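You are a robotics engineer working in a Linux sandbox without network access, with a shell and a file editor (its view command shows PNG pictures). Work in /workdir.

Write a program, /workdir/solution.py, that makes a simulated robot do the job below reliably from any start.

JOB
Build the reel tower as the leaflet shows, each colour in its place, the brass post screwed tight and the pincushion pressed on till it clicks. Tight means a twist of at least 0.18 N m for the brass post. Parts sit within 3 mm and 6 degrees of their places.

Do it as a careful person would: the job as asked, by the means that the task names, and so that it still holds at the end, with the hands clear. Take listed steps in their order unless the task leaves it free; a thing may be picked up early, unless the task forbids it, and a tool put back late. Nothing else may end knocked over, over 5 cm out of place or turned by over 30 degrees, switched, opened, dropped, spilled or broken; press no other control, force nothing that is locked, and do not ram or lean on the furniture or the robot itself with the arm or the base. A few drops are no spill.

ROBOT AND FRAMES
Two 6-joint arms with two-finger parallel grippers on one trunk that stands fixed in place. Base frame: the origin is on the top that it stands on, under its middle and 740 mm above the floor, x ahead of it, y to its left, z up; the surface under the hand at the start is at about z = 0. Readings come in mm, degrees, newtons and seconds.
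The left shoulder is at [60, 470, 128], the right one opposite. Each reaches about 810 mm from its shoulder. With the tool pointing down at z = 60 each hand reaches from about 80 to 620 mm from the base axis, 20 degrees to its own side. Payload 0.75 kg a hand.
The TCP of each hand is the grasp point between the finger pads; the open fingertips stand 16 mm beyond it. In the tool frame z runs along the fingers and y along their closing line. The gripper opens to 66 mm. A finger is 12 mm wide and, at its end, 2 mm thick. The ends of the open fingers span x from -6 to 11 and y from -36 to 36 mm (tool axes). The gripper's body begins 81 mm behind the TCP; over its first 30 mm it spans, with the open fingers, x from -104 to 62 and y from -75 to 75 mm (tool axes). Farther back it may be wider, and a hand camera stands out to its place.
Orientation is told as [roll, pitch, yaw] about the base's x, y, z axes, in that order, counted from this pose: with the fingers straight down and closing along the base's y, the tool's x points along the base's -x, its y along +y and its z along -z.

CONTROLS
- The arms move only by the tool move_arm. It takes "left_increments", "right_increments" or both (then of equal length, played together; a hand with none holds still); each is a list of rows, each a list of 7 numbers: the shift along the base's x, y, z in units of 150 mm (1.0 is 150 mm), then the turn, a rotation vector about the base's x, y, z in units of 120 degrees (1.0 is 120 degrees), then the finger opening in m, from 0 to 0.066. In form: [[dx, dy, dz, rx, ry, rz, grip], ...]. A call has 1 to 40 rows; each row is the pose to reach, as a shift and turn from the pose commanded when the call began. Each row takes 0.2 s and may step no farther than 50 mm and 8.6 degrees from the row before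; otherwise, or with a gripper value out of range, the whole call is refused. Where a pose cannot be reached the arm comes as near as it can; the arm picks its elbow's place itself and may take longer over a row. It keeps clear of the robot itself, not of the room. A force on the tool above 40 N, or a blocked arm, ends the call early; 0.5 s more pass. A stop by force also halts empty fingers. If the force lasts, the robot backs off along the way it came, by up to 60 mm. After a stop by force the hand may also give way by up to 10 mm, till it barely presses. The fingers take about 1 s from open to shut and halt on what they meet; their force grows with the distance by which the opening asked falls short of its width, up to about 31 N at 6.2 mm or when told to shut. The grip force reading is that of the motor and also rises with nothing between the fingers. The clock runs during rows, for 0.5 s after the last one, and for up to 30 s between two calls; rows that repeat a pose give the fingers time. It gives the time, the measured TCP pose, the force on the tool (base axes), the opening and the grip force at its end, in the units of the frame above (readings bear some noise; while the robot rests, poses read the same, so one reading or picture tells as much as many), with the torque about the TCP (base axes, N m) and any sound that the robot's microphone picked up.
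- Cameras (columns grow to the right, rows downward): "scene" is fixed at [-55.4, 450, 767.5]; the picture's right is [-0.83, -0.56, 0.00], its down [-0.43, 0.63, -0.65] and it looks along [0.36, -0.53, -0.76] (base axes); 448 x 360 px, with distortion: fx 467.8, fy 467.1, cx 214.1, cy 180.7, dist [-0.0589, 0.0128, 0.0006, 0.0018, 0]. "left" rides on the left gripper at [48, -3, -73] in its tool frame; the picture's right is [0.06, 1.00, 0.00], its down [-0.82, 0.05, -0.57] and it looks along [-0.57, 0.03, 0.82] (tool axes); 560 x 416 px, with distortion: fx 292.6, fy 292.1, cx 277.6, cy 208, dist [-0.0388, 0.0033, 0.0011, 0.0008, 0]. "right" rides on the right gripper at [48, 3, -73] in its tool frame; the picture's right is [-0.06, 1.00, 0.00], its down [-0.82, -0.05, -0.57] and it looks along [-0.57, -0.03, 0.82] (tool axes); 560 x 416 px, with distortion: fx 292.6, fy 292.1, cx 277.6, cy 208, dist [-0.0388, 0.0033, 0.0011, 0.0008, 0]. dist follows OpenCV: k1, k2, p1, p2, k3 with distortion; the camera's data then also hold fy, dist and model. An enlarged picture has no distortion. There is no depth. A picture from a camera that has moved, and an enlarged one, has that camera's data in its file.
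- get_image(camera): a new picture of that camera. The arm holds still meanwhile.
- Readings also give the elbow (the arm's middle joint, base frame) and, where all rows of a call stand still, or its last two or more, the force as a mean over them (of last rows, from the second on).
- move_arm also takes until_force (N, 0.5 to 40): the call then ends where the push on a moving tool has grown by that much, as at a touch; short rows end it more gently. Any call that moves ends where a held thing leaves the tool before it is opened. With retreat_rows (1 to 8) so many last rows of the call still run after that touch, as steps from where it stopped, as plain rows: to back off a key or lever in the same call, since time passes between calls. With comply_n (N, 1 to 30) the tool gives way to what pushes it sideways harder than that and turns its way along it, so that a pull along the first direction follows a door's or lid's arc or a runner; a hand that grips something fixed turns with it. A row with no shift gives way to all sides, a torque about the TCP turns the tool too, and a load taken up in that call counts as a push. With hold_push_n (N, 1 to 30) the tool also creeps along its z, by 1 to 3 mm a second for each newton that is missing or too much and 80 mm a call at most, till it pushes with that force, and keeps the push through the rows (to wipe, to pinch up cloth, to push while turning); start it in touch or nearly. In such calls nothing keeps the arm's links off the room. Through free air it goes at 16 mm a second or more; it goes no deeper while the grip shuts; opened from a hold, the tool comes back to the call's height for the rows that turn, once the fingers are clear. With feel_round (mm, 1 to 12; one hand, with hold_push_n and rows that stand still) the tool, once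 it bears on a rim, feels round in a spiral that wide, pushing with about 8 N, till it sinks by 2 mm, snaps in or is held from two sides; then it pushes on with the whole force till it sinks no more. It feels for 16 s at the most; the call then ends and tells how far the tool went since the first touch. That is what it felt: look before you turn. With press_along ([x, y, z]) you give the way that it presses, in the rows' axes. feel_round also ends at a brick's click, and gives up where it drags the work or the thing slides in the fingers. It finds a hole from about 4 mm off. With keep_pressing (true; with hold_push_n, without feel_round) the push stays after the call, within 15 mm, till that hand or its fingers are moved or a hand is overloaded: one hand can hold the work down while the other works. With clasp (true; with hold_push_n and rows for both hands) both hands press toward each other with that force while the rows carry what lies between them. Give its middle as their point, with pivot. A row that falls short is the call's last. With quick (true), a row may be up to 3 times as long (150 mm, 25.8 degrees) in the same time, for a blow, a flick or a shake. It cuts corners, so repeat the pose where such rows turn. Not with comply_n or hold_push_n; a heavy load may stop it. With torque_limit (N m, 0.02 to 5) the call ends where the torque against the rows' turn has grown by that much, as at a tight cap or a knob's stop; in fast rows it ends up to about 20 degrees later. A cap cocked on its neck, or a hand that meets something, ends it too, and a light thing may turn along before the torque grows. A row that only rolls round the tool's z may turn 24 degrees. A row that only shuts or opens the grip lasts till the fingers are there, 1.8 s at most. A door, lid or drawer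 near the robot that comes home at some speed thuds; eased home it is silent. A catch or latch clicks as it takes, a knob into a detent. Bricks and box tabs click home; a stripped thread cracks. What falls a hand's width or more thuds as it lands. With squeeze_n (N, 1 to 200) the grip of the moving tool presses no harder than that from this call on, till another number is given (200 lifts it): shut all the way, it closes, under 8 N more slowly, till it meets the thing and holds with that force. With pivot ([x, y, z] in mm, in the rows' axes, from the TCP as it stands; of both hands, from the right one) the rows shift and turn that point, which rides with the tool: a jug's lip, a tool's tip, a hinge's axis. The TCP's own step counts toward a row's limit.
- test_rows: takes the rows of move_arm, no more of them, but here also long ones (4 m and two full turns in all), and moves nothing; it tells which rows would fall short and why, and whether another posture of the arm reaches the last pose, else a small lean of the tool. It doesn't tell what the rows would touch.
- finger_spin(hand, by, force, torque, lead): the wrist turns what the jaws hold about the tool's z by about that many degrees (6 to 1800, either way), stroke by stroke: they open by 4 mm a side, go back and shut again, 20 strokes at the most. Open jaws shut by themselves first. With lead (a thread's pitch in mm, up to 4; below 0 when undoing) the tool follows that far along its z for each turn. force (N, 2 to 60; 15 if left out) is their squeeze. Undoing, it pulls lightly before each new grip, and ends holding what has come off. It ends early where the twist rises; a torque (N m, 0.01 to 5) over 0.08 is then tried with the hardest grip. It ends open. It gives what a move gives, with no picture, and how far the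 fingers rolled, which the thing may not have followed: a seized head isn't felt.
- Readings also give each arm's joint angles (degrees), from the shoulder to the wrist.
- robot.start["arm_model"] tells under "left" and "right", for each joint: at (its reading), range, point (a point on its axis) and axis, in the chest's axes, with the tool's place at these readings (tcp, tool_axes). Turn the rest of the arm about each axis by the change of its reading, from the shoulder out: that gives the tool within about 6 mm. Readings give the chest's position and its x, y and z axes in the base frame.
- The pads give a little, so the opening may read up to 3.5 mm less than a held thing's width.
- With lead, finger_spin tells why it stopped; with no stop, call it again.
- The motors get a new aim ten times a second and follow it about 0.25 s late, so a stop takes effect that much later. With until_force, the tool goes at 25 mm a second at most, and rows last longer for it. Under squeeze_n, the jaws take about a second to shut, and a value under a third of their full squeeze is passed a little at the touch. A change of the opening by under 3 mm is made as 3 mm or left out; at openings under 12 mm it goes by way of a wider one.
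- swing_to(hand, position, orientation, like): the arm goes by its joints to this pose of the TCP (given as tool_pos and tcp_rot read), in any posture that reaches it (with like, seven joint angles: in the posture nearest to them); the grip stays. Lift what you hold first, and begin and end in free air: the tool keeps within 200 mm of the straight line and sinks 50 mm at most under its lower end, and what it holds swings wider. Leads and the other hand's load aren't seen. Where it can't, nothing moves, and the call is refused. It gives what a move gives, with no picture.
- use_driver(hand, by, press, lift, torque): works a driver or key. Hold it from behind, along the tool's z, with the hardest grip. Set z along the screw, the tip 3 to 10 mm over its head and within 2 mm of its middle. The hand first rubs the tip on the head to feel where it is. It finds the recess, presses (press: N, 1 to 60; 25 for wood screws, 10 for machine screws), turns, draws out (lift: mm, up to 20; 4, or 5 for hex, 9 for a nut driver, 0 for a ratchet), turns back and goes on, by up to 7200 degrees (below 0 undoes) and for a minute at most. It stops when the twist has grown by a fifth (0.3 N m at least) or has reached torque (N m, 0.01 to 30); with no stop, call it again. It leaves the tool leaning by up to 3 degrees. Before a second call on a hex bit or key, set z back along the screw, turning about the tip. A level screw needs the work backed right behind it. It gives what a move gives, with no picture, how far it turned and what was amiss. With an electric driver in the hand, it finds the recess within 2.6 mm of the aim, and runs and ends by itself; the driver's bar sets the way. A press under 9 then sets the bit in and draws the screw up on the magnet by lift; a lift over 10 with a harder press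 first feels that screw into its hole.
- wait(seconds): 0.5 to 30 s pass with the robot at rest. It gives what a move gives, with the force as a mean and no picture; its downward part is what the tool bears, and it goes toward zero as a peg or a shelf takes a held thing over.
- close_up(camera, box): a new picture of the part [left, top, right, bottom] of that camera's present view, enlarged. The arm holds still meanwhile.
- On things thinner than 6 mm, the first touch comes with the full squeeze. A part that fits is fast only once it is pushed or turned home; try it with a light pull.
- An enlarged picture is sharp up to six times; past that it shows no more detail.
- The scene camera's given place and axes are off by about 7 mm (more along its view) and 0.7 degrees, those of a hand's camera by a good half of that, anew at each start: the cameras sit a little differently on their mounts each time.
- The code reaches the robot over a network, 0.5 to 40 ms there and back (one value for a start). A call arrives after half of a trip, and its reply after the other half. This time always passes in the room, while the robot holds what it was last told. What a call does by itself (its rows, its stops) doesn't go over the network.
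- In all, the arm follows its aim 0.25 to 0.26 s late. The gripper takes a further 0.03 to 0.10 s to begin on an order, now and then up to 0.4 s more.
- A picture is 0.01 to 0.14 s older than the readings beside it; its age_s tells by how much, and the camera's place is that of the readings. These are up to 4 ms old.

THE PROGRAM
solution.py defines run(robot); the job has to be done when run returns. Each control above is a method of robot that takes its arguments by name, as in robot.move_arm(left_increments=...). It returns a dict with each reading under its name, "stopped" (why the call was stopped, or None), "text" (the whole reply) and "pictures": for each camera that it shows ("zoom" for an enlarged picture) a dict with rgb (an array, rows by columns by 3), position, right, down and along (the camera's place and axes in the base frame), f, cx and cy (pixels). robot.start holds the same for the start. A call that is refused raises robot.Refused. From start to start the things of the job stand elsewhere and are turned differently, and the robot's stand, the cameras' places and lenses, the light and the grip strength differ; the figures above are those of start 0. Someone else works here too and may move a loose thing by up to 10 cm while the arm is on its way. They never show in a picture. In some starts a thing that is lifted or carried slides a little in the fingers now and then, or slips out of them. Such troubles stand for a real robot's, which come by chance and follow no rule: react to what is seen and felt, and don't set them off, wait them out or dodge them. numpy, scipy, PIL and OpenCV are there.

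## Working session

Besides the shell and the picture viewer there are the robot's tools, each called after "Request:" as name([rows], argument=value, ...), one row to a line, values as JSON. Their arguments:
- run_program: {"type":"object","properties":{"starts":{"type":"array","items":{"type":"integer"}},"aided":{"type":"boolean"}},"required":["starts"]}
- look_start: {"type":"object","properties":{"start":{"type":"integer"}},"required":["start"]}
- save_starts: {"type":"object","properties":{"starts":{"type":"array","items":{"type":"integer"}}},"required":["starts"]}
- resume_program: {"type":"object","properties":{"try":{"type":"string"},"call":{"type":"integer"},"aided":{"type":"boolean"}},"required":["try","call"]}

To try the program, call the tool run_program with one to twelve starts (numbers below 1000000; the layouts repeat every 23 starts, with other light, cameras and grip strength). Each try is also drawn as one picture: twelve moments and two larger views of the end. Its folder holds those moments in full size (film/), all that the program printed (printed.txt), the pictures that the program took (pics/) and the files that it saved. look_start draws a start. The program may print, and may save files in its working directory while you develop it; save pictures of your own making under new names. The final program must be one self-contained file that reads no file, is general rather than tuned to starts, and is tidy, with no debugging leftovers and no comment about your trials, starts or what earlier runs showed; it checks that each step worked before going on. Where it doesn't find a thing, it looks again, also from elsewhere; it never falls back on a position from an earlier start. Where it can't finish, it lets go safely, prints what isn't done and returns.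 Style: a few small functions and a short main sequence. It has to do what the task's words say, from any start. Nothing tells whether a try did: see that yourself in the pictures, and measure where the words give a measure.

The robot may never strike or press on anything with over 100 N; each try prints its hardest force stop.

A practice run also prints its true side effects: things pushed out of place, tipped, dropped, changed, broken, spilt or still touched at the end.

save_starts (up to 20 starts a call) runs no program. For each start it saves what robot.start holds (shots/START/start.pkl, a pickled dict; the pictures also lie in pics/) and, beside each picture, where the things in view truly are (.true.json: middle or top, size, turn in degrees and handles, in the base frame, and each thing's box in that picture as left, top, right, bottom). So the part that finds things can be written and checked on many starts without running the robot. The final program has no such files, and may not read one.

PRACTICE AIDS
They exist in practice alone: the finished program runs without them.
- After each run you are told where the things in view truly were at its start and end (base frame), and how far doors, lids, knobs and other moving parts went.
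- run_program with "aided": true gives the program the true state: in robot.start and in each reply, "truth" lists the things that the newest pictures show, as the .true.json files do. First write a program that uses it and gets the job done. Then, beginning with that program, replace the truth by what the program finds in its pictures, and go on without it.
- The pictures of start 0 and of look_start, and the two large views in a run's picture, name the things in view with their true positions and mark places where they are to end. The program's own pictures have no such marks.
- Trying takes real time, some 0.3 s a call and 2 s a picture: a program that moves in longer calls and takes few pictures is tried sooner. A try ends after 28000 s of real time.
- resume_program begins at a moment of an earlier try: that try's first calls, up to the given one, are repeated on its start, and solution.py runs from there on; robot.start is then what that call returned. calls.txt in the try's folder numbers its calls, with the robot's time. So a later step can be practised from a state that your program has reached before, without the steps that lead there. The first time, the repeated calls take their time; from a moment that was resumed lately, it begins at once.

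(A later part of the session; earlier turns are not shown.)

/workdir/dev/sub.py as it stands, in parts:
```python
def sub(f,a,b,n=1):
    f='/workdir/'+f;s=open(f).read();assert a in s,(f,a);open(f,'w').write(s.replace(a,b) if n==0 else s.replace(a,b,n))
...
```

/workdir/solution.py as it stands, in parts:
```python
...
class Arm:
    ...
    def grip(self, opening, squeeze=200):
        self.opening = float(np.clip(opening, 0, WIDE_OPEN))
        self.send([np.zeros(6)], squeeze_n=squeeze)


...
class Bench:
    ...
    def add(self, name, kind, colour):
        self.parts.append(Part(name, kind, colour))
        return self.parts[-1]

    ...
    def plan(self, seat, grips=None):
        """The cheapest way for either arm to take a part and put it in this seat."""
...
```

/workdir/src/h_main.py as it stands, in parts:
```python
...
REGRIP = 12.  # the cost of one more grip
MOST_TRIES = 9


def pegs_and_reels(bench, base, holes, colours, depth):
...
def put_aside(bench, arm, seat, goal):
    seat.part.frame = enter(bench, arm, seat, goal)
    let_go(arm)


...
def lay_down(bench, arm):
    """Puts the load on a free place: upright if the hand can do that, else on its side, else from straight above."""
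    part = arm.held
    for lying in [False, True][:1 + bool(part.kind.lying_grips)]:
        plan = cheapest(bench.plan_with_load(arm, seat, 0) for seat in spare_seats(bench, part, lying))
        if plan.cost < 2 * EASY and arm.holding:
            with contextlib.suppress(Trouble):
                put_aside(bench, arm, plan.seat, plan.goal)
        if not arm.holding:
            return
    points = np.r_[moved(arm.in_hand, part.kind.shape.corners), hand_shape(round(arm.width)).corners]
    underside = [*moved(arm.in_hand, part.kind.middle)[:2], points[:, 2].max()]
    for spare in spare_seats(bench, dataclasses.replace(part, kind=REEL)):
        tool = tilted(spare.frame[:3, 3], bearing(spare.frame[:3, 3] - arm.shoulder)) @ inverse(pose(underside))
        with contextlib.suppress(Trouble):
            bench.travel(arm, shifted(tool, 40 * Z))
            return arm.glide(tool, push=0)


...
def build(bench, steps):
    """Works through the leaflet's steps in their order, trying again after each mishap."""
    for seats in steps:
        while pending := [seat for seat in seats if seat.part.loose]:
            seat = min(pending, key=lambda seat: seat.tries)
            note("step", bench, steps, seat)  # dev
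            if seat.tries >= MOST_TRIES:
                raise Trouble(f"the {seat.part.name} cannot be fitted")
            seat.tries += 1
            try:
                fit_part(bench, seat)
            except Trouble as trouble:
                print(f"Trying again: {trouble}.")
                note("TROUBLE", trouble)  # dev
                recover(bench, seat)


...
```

```bash
cd /workdir && cat dev/sub.py && python3 - <<'E'
import sys;sys.path.insert(0,'dev')
from sub import *
f='src/h_main.py'
sub(f,"MOST_TRIES = 9\n","MOST_TRIES = 9\nMISHAPS = Trouble, ValueError, cv2.error  # the last two, where a picture or a posture cannot be worked out\n")
sub(f,"""            except Trouble as trouble:
                print(f"Trying""","""            except MISHAPS as trouble:
                print(f"Trying""")
sub(f,"""    except Trouble as trouble:
        print(f"Stopping""","""    except MISHAPS as trouble:
        print(f"Stopping""")
sub(f,"""        with contextlib.suppress(Trouble):
            arm.grip(0)
            part.frame = arm.load""","""        with contextlib.suppress(*MISHAPS):
            arm.grip(0)
            part.frame = arm.load""")
sub(f,"""            with contextlib.suppress(Trouble):
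                put_aside(bench, arm, plan.seat, plan.goal)""","""            with contextlib.suppress(*MISHAPS):
                put_aside(bench, arm, plan.seat, plan.goal)""")
E
cat > final.sh <<'E'
#!/bin/bash
# the final single file: the modules without their development lines
cat src/[a-y]_*.py | grep -v '# dev$' > solution.py
python3 -m py_compile solution.py
E
chmod +x final.sh && ./final.sh && wc solution.py && grep -n "note(\|# dev\|open(\|truth\|pickle\|sleep" solution.py; python3 -m pyflakes solution.py 2>&1 | head; python3 - <<'E'
import ast,re,collections
src=open('/workdir/solution.py').read();t=ast.parse(src)
words=collections.Counter(re.findall(r'[A-Za-z_]\w*',src))
names=set()
for n in ast.walk(t):
    if isinstance(n,(ast.FunctionDef,ast.ClassDef)): names.add(n.name)
    if isinstance(n,ast.Name) and isinstance(n.ctx,ast.Store): names.add(n.id)
    if isinstance(n,ast.Attribute) and isinstance(n.ctx,ast.Store): names.add(n.attr)
    if isinstance(n,ast.alias): names.add(n.asname or n.name)
print('once:',[n for n in names if words[n]<2])
for f in ast.walk(t):
    if isinstance(f,ast.FunctionDef):
        st={n.id for n in ast.walk(f) if isinstance(n,ast.Name) and isinstance(n.ctx,ast.Store)}|{a.arg for a in f.args.args}
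        ld={n.id for n in ast.walk(f) if isinstance(n,ast.Name) and isinstance(n.ctx,ast.Load)}
        u=st-ld-{'_','self'}
        if u: print(f.name,'unused',u)
print('longest functions',sorted(((f.end_lineno-f.lineno+1,f.name) for f in ast.walk(t) if isinstance(f,ast.FunctionDef)),reverse=True)[:8])
print('longest line',max(map(len,src.split('\n'))), sum(len(l)>130 for l in src.split('\n')))
E
```

```text
def sub(f,a,b,n=1):
    f='/workdir/'+f;s=open(f).read();assert a in s,(f,a);open(f,'w').write(s.replace(a,b) if n==0 else s.replace(a,b,n))
def between(f,a,b,new):
    f='/workdir/'+f;s=open(f).read();i=s.index(a);j=s.index(b,i) if b else len(s);open(f,'w').write(s[:i]+new+s[j:])
 1944 12158 98649 solution.py
python3.13: No module named pyflakes
once: ['run']
longest functions [(36, 'fit_part'), (27, 'lift_over'), (26, 'plan'), (22, '__init__'), (21, 'sight_seat'), (21, 'best_amounts'), (20, 'recover'), (20, 'inspect')]
longest line 149 20
```

```bash
cd /workdir && cat src/c_camera.py src/c_search.py
```

```text
# ------------------------------------------------------------------ pictures

class View:
    """A picture with the calibrated pose of its camera."""

    def __init__(self, picture, frame, occluders=(), grey=None):
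        self.rgb, self.grey = picture["rgb"].astype(np.float32), grey
        self.frame, self.eye, self.occluders = frame, frame[:3, 3], list(occluders)
        self.focal = np.array([picture["f"], picture.get("fy", picture["f"])])
        self.middle = np.array([picture["cx"], picture["cy"]])
        self.distortion = np.array(picture.get("dist", np.zeros(5)), float)
        self.size = np.array(self.rgb.shape[1::-1])

    def move(self, correction):
        self.frame = correction @ self.frame
        self.eye, self.occluders = self.frame[:3, 3], [(shape, correction @ frame) for shape, frame in self.occluders]

    def project(self, points):
        local = (points - self.eye) @ self.frame[:3, :3]
        a, b = (local[..., k] / np.maximum(local[..., 2], 1) for k in (0, 1))
        a, b = np.clip(a, -2, 2), np.clip(b, -2, 2)
        k1, k2, p1, p2, _ = self.distortion
        square = a * a + b * b
        gain = 1 + k1 * square + k2 * square ** 2
        return self.middle + self.focal * np.stack([a * gain + 2 * p1 * a * b + p2 * (square + 2 * a * a),
                                                    b * gain + 2 * p2 * a * b + p1 * (square + 2 * b * b)], -1)

    def hit(self, pixels, height):
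        """Where the rays through these pixels come down to a height."""
        flat_ = (pixels - self.middle) / self.focal
        flat_ = flat_ * (1 - self.distortion[0] * (flat_ ** 2).sum(-1, keepdims=True))
        rays = flat_ @ self.frame[:3, :2].T + self.frame[:3, 2]
        return self.eye + rays * (height - self.eye[2]) / np.minimum(rays[..., 2:], -.05)

    def shows(self, pixels, margin=2):
        return ((pixels > margin) & (pixels < self.size - 1 - margin)).all(-1)

    def colours(self, pixels):
        grid = pixels.reshape(-1, pixels.shape[-2], 2).astype(np.float32)
        found = cv2.remap(self.rgb, grid, None, cv2.INTER_CUBIC, borderMode=cv2.BORDER_REPLICATE)
        return found.reshape(pixels.shape[:-1] + (3,))

    def scale(self, point):
        """Pixels to the millimetre at a point."""
        return self.focal[0] / max((point - self.eye) @ self.frame[:3, 2], 1)

    def hidden(self, points, others=()):
        hidden = np.zeros(len(points), bool)
        for shape, frame in [*self.occluders, *others]:
            back = inverse(frame)
            hidden |= shape.hides(moved(back, self.eye), moved(back, points))
        return hidden


class EdgeScan:
    """The edges that a picture shows across the lines of a shape, within `reach` mm of where they should be."""

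    STEPS = 30

    def __init__(self, view, shape, frame, reach, others=()):
        points, tangents = shape.lines_from(moved(inverse(frame), view.eye))
        points, tangents = moved(frame, points), tangents @ frame[:3, :3].T
        seen = view.shows(view.project(points)) & ~view.hidden(points, [(shape, frame), *others])
        self.points, tangents = points[seen], tangents[seen]
        self.pixels = view.project(self.points)
        along = unit(view.project(self.points + .1 * tangents) - self.pixels)
        self.across = along[:, ::-1] * [1, -1]
        self.scale = view.scale(frame[:3, 3])
        self.step = max(reach * self.scale / self.STEPS, .4)
        self.slopes = np.stack([((view.project(moved(nudged(pose(frame[:3, 3]), change), self.points - frame[:3, 3]))
                                  - self.pixels) * self.across).sum(1) / (.01 * self.step) for change in .01 * np.eye(6)], 1)
        self.strength, self.place = self.find_edges(view, along) if seen.any() else np.zeros((2, 0, 2 * self.STEPS + 1))

    def find_edges(self, view, along):
        """For each point and step across its line: how sure an edge is there, and exactly where."""
        steps = np.arange(-self.STEPS, self.STEPS + 1)
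        grid = self.pixels[:, None] + self.across[:, None] * (steps * self.step)[:, None]
        spread = np.clip(.35 * self.scale, .7, 4)
        profile = np.mean([view.colours(grid + along[:, None] * spread * k) for k in (-1, -.5, 0, .5, 1)], 0)
        blur = max(.8 / self.step, .8)
        change = gaussian_filter1d(profile, blur, axis=1, order=1) * blur
        slope, contrast = length(change, axis=2), length(change / (profile.clip(0) + 25), axis=2)
        before, after = np.roll(slope, 1, 1), np.roll(slope, -1, 1)
        peak = (slope > before) & (slope >= after) & view.shows(grid, 1) & (abs(steps) < self.STEPS)
        sure = contrast ** 2 / (contrast ** 2 + .035 ** 2) * (.6 + .4 * contrast / (contrast + .1))
        return peak * sure, steps + (before - after) / np.minimum(2 * (before - 2 * slope + after), -1e-6)


def freedom(frame, pivot, spread):
    """The ways in which a pose may be off: by so much along and about the axes of a pivot."""
    directions, lever = pivot[:3, :3].T, frame[:3, 3] - pivot[:3, 3]
    return np.r_[np.c_[directions, np.zeros((3, 3))], np.c_[np.cross(np.radians(directions), lever), directions]].T * spread


def fit(shape, frame, views, spread, reaches, others=(), jump=np.zeros(6)):
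    """The pose near `frame` at which the shape's lines lie on the pictures' edges.

    `spread` holds the likely error of `frame`: six numbers, or a matrix whose columns are the ways it may be off.
    The search begins `jump` times these away.
    """
    ways = np.diag(spread) if np.ndim(spread) == 1 else np.asarray(spread)
    amounts, random = jump, np.random.default_rng(0)
    for reach in reaches:
        scans = [EdgeScan(view, shape, nudged(frame, ways @ amounts), reach, others) for view in views]
        strength, place, slopes = (np.vstack([getattr(scan, name) for scan in scans]) for name in ("strength", "place", "slopes"))
        if len(strength) >= 10:
            amounts = best_amounts(strength, place, slopes @ ways, amounts, random)
    return nudged(frame, ways @ amounts)


def borne_out(shape, frame, views, others=()):
    """For each visible point on the shape's lines: whether a picture shows an edge there."""
    scans = [EdgeScan(view, shape, frame, 1, others) for view in views]
    near = np.concatenate([(scan.strength * (abs(scan.place) * scan.step < max(.25 * scan.scale, .8))).max(1) for scan in scans])
    return near > .25 if len(near) >= 10 else np.zeros(10, bool)


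def fit_widely(shape, frame, views, pivot, spread, reaches, others=(), further=()):
    """The best of several fits, as a line easily settles on the wrong edge, and the share of the lines borne out.

    They begin at `frame`, on all sides of it, and at any `further` poses, till one is beyond doubt.
    """
    sideways = unit(views[-1].frame[:3, 1::-1].T @ freedom(frame, pivot, spread)[:3])
    jumps = [np.zeros(6)] + [size * way for size in (1.1, -1.1, 2.2, -2.2) for way in sideways]
    results = []
    for start, jump in [(frame, jump) for jump in jumps] + [(start, jumps[0]) for start in further]:
        found = fit(shape, start, views, freedom(start, pivot, spread), reaches, others, jump)
        matches = borne_out(shape, found, views, others)
        results.append(((matches - .35).sum() * (1.1 if start is frame else 1), found, matches.mean()))
        if max(results, key=lambda result: result[0])[2] > np.interp(len(results), [0, len(jumps) - 1, len(jumps)], [.88, .88, .75]):
            break
    return max(results, key=lambda result: result[0])[1:]


def best_amounts(strength, place, slopes, amounts, random):
    """Searches the scans for the change that puts most points on edges, first at random and then by least squares."""
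    steps, rows = EdgeScan.STEPS, np.arange(len(strength))
    identity, change = np.eye(len(amounts)), np.zeros(len(amounts))
    normal = slopes.T @ slopes / len(slopes)
    for width in (5, 3.5, 2.5, 1.7):
        offsets = np.arange(-round(3 * width), round(3 * width) + 1)
        near = grey_dilation(np.log(strength + 1e-9), structure=[-.5 * (offsets / width) ** 2], mode="constant", cval=-20)
        near = np.exp(near).astype(np.float32)
        scatter = np.linalg.cholesky(inverse(identity + normal / (width ** 2 / 2) ** 2))
        tries = change + random.normal(size=(1200, len(change))) @ scatter.T * random.uniform(0, 1.2, (1200, 1))
        index = np.float32(tries) @ np.float32(slopes.T)
        index = (index.clip(-steps, steps) + (steps + .5)).astype(np.int32) + np.int32(rows * near.shape[1])
        scores = near.take(index).sum(1) - .01 * len(rows) * ((amounts + tries) ** 2).sum(1)
        change = tries[scores.argmax()]
    for width in (2.5, 2, 1.5, 1.5, 1.5):
        weights = strength * np.exp(-.5 * ((place - (slopes @ change)[:, None]) / width) ** 2)
        chosen = weights.argmax(1)
        weights = weights[rows, chosen, None] * slopes / (4 * width ** 2)
        change = np.linalg.solve(weights.T @ slopes + identity, weights.T @ place[rows, chosen] - amounts)
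    return amounts + change


# ------------------------------------------------------------------ searching

# Logarithms of red over green, blue over green and brightness, each against the grey of the mat
TINTS = {"wood": (.18, -.34, .38), "walnut": (.29, -.27, -.2), "brass": (.21, -.75, .06), "velvet": (.7, .01, -.13),
         "red": (.8, -.07, -.1), "orange": (.51, -.65, .14), "yellow": (.16, -.76, .26), "green": (-.17, -.42, -.04),
         "blue": (-.16, .28, -.08), "purple": (.27, .37, 0), "pink": (.46, .11, .32), "white": (.03, -.07, .48)}


def grey_of(views):
    """The colour in which a camera shows the mat: that of the bluest among the middling pixels."""
    colours = np.vstack([view.rgb[:view.size[1] // 2:4, ::4].reshape(-1, 3) for view in views])
    colours = colours[(colours.mean(1) > 45) & (colours.mean(1) < 190)]
    blueness = colours[:, 2] / colours[:, 0]
    return np.median(colours[blueness >= np.percentile(blueness, 70)], 0)


def tint_of(colours, grey):
    logs = np.log(colours.clip(0) / grey + .08)
    return np.stack([logs[..., 0] - logs[..., 1], logs[..., 2] - logs[..., 1], np.log(np.exp(logs).mean(-1))], -1)


def likeness(tints, colour):
    """How like a colour these tints are; its strength varies more than its hue."""
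    red, blue, _ = tint = TINTS[colour]
    gaps = (tints - np.float32(tint)) @ np.float32(turn(bearing(tint) * Z) / [.08 + .17 * np.hypot(red, blue), .08, .4])
    return np.exp(-.5 * (gaps ** 2).sum(-1))


def facing_points(view, shape, frame):
    """Points on those faces of a shape that are turned toward the camera."""
    eye = moved(inverse(frame), view.eye)
    every = len(shape.skin) // 250 + 1
    skin, normals = shape.skin[::every], shape.normals[::every]
    facing = (unit(eye - skin) * normals).sum(1) > .4
    return moved(frame, skin[facing & (shape.distance(skin + .5 * normals) > 0)])


@functools.cache
def resting_poses(kind, uneven):
    """The poses in which such a part can rest at z = 0, with its middle over the origin; it may lean at a step."""
    step = np.degrees(6 / kind.radius)
    turns = [turn(angle * Z) for angle in (np.arange(0, kind.symmetry, step) if kind.flat else [0])]
    if not kind.flat:
        tilts = [90] + [73, 107] * bool(uneven and kind.radius < 40) if kind.lying_grips else [20] * bool(uneven)
        turns += [turn(angle * Z) @ turn(tilt * Y) for angle in np.arange(0, 180 if kind.reversible else 360, step) for tilt in tilts]
    return [pose(-(rotation @ kind.middle) * [1, 1, 0] - (kind.shape.corners @ rotation[2]).min() * Z, rotation)
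            for rotation in turns]


class Search:
    """Looks through one picture for parts, by the edges and colours that the known parts do not explain."""

    BINS, BORDER = 8, 64

    def __init__(self, view, known):
        self.view, smooth = view, cv2.GaussianBlur(view.rgb, (0, 0), .9)
        self.tints, self.likenesses = tint_of(smooth, view.grey).astype(np.float16), {}
        across, down = (cv2.Sobel(smooth, -1, *way, scale=1 / 8) / (smooth + 25) for way in ((1, 0), (0, 1)))
        squares = (across ** 2).sum(2), (down ** 2).sum(2)
        angle = .5 * np.arctan2(2 * (across * down).sum(2), squares[0] - squares[1])
        self.open, explained = np.ones(angle.shape, np.uint8), np.zeros((self.BINS, *angle.shape), np.uint8)
        for shape, frame in view.occluders:
            self.cover(shape, frame)
        strength = sum(squares) / (sum(squares) + .03 ** 2) * cv2.erode(self.open, np.ones((5, 5)))
        for part in known:
            self.mark(explained, part.kind.shape, part.frame)
            if part.kind is FOOT:
                self.mark(explained, MAT_EDGES, part.frame)
            elif not part.kind.flat:
                self.cover(part.kind.shape, part.frame)
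        # For each direction of an edge: how well each pixel bears one out
        edges = np.array([strength * np.cos(angle - np.float32(k * np.pi / self.BINS)) ** 6
                          * (1 - .7 * cv2.dilate(explained[k], np.ones((7, 7)))) for k in range(self.BINS)], np.float32)
        spread = np.array([cv2.dilate(one, np.ones((3, 3))) for one in edges])
        self.answers = self.in_hundredths(spread - .4 * np.roll(spread, self.BINS // 2, 0))
        self.edginess = cv2.resize(edges.max(0) ** 3, None, fx=.25, fy=.25, interpolation=cv2.INTER_AREA)

    def in_hundredths(self, maps):
        return np.pad((100 * maps).round().astype(np.int8), [(0, 0)] * (maps.ndim - 2) + 2 * [(self.BORDER, self.BORDER)])

    def cover(self, shape, frame):
        for corners in shape.pieces:
            points = moved(frame, corners)
            if ((points - self.view.eye) @ self.view.frame[:3, 2]).max() > 5:
                cv2.fillConvexPoly(self.open, cv2.convexHull(self.view.project(points).round().astype(np.int32)), 0)

    def lines(self, shape, frame, most):
        """Pixels on the visible lines of a shape, and the directions of the edges there."""
        eye = moved(inverse(frame), self.view.eye)
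        points, tangents = (rows[::len(rows) // most + 1] for rows in shape.lines_from(eye))
        seen = ~shape.hides(eye, points)
        pixels = self.view.project(moved(frame, points[seen]))
        along = self.view.project(moved(frame, points[seen] + tangents[seen])) - pixels
        return pixels, (np.arctan2(along[:, 0], -along[:, 1]) * self.BINS / np.pi).round().astype(int) % self.BINS

    def mark(self, explained, shape, frame):
        pixels, bins = self.lines(shape, frame, 9999)
        shown = self.view.shows(pixels)
        columns, rows = pixels[shown].round().astype(int).T
        explained[(bins[shown] + [[-1], [0], [1]]) % self.BINS, rows, columns] = 1

    def colours(self, colour):
        if colour not in self.likenesses:
            self.likenesses = {colour: self.in_hundredths(likeness(self.tints, colour) * self.open)}
        return self.likenesses[colour]

    def seeds(self, part, region):
        """Promise and pixel of the spots that have the part's colour and some edges, and are seen from above."""
        size = part.kind.radius * self.view.scale(self.view.hit(self.view.middle * [1, .5], 20)) / 4
        colours = self.colours(part.colour)[self.BORDER:-self.BORDER, self.BORDER:-self.BORDER] / 100
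        colours = cv2.resize(colours, None, fx=.25, fy=.25, interpolation=cv2.INTER_AREA)
        heat = cv2.GaussianBlur(colours, (0, 0), size / 4) * cv2.GaussianBlur(self.edginess * cv2.dilate(colours, None), (0, 0), size / 2.5)
        pixels = np.indices(heat.shape)[::-1].reshape(2, -1).T * 4 + 1.5
        places = self.view.hit(pixels, 20)
        heat = heat.ravel() * np.interp(unit(self.view.eye - places)[:, 2], [.45, .7], [0, 1])
        heat *= region(places) | region(self.view.hit(pixels, MAT_TOP + part.kind.middle[2]))
        while heat.max() > .002:
            seed = pixels[heat.argmax()]
            yield heat.max(), seed
            heat[length(pixels - seed, axis=1) < 3.4 * size] = 0

    def slide(self, part, frame):
        """Slides a part's picture about; gives the best score and the pose that goes with it."""
        view, shape = self.view, part.kind.shape
        (pixels, bins), middle = self.lines(shape, frame, 260), moved(frame, part.kind.middle)
        reach = int(min((.6 * part.kind.radius + 3) * view.scale(middle), self.BORDER - 2))
        steps = np.arange(-reach, reach + 1, 2)

        def means(maps, spots):
            spots = spots.round().astype(int).clip(reach - self.BORDER, view.size + self.BORDER - reach - 1) + self.BORDER
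            return sum((image[row - reach:row + reach + 1:2, column - reach:column + reach + 1:2]
                        for image, (column, row) in zip(maps, spots)), np.int16(0)) / (100 * max(len(spots), 1))

        inside = view.project(facing_points(view, shape, frame))
        scores = means([self.answers[k] for k in bins], pixels) * (.25 + means(itertools.repeat(self.colours(part.colour)), inside))
        shift = steps[list(np.unravel_index(scores.argmax(), scores.shape))[::-1]]
        return scores.max(), shifted(frame, view.hit(view.project(middle) + shift, middle[2]) - middle)

    def guesses(self, part, seed, level):
        """Scores and rough poses of a part about a pixel; `level` gives the height that it would rest on."""
        ray = [self.view.hit(seed, height) for height in range(150, -1, -5)]
        place = next(point for point in ray if point[2] < level(point) + 10 + part.kind.middle[2] / 2)
        floor, around = level(place), {level(point) for point in place + ring(part.kind.radius, 0, count=6)}
        frames = [shifted(rest, [*self.view.hit(seed, floor + moved(rest, part.kind.middle)[2])[:2], floor])
                  for rest in resting_poses(part.kind, len(around) > 1)]
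        return sorted((self.slide(part, frame) for frame in frames), key=lambda guess: -guess[0])[:2]


def best_guesses(part, searches, region, level, count):
    """Score, rough pose and picture of the best guesses at a part, from so many of the likeliest spots."""
    seeds = [(*seed, search) for search in searches for seed in itertools.islice(search.seeds(part, region), count)]
    guesses = [(*guess, search.view) for _, seed, search in sorted(seeds, key=lambda seed: -seed[0])[:count]
               for guess in search.guesses(part, seed, level)]
    return sorted(guesses, key=lambda guess: -guess[0])[:count // 3 + 3]
```

```bash
cd /workdir && cp solution.py bak/final_033.py && cp -r src bak/src_033 && md5sum solution.py
```

```text
ace3b752a65d4352d9aa0a4285b7c515  solution.py
```

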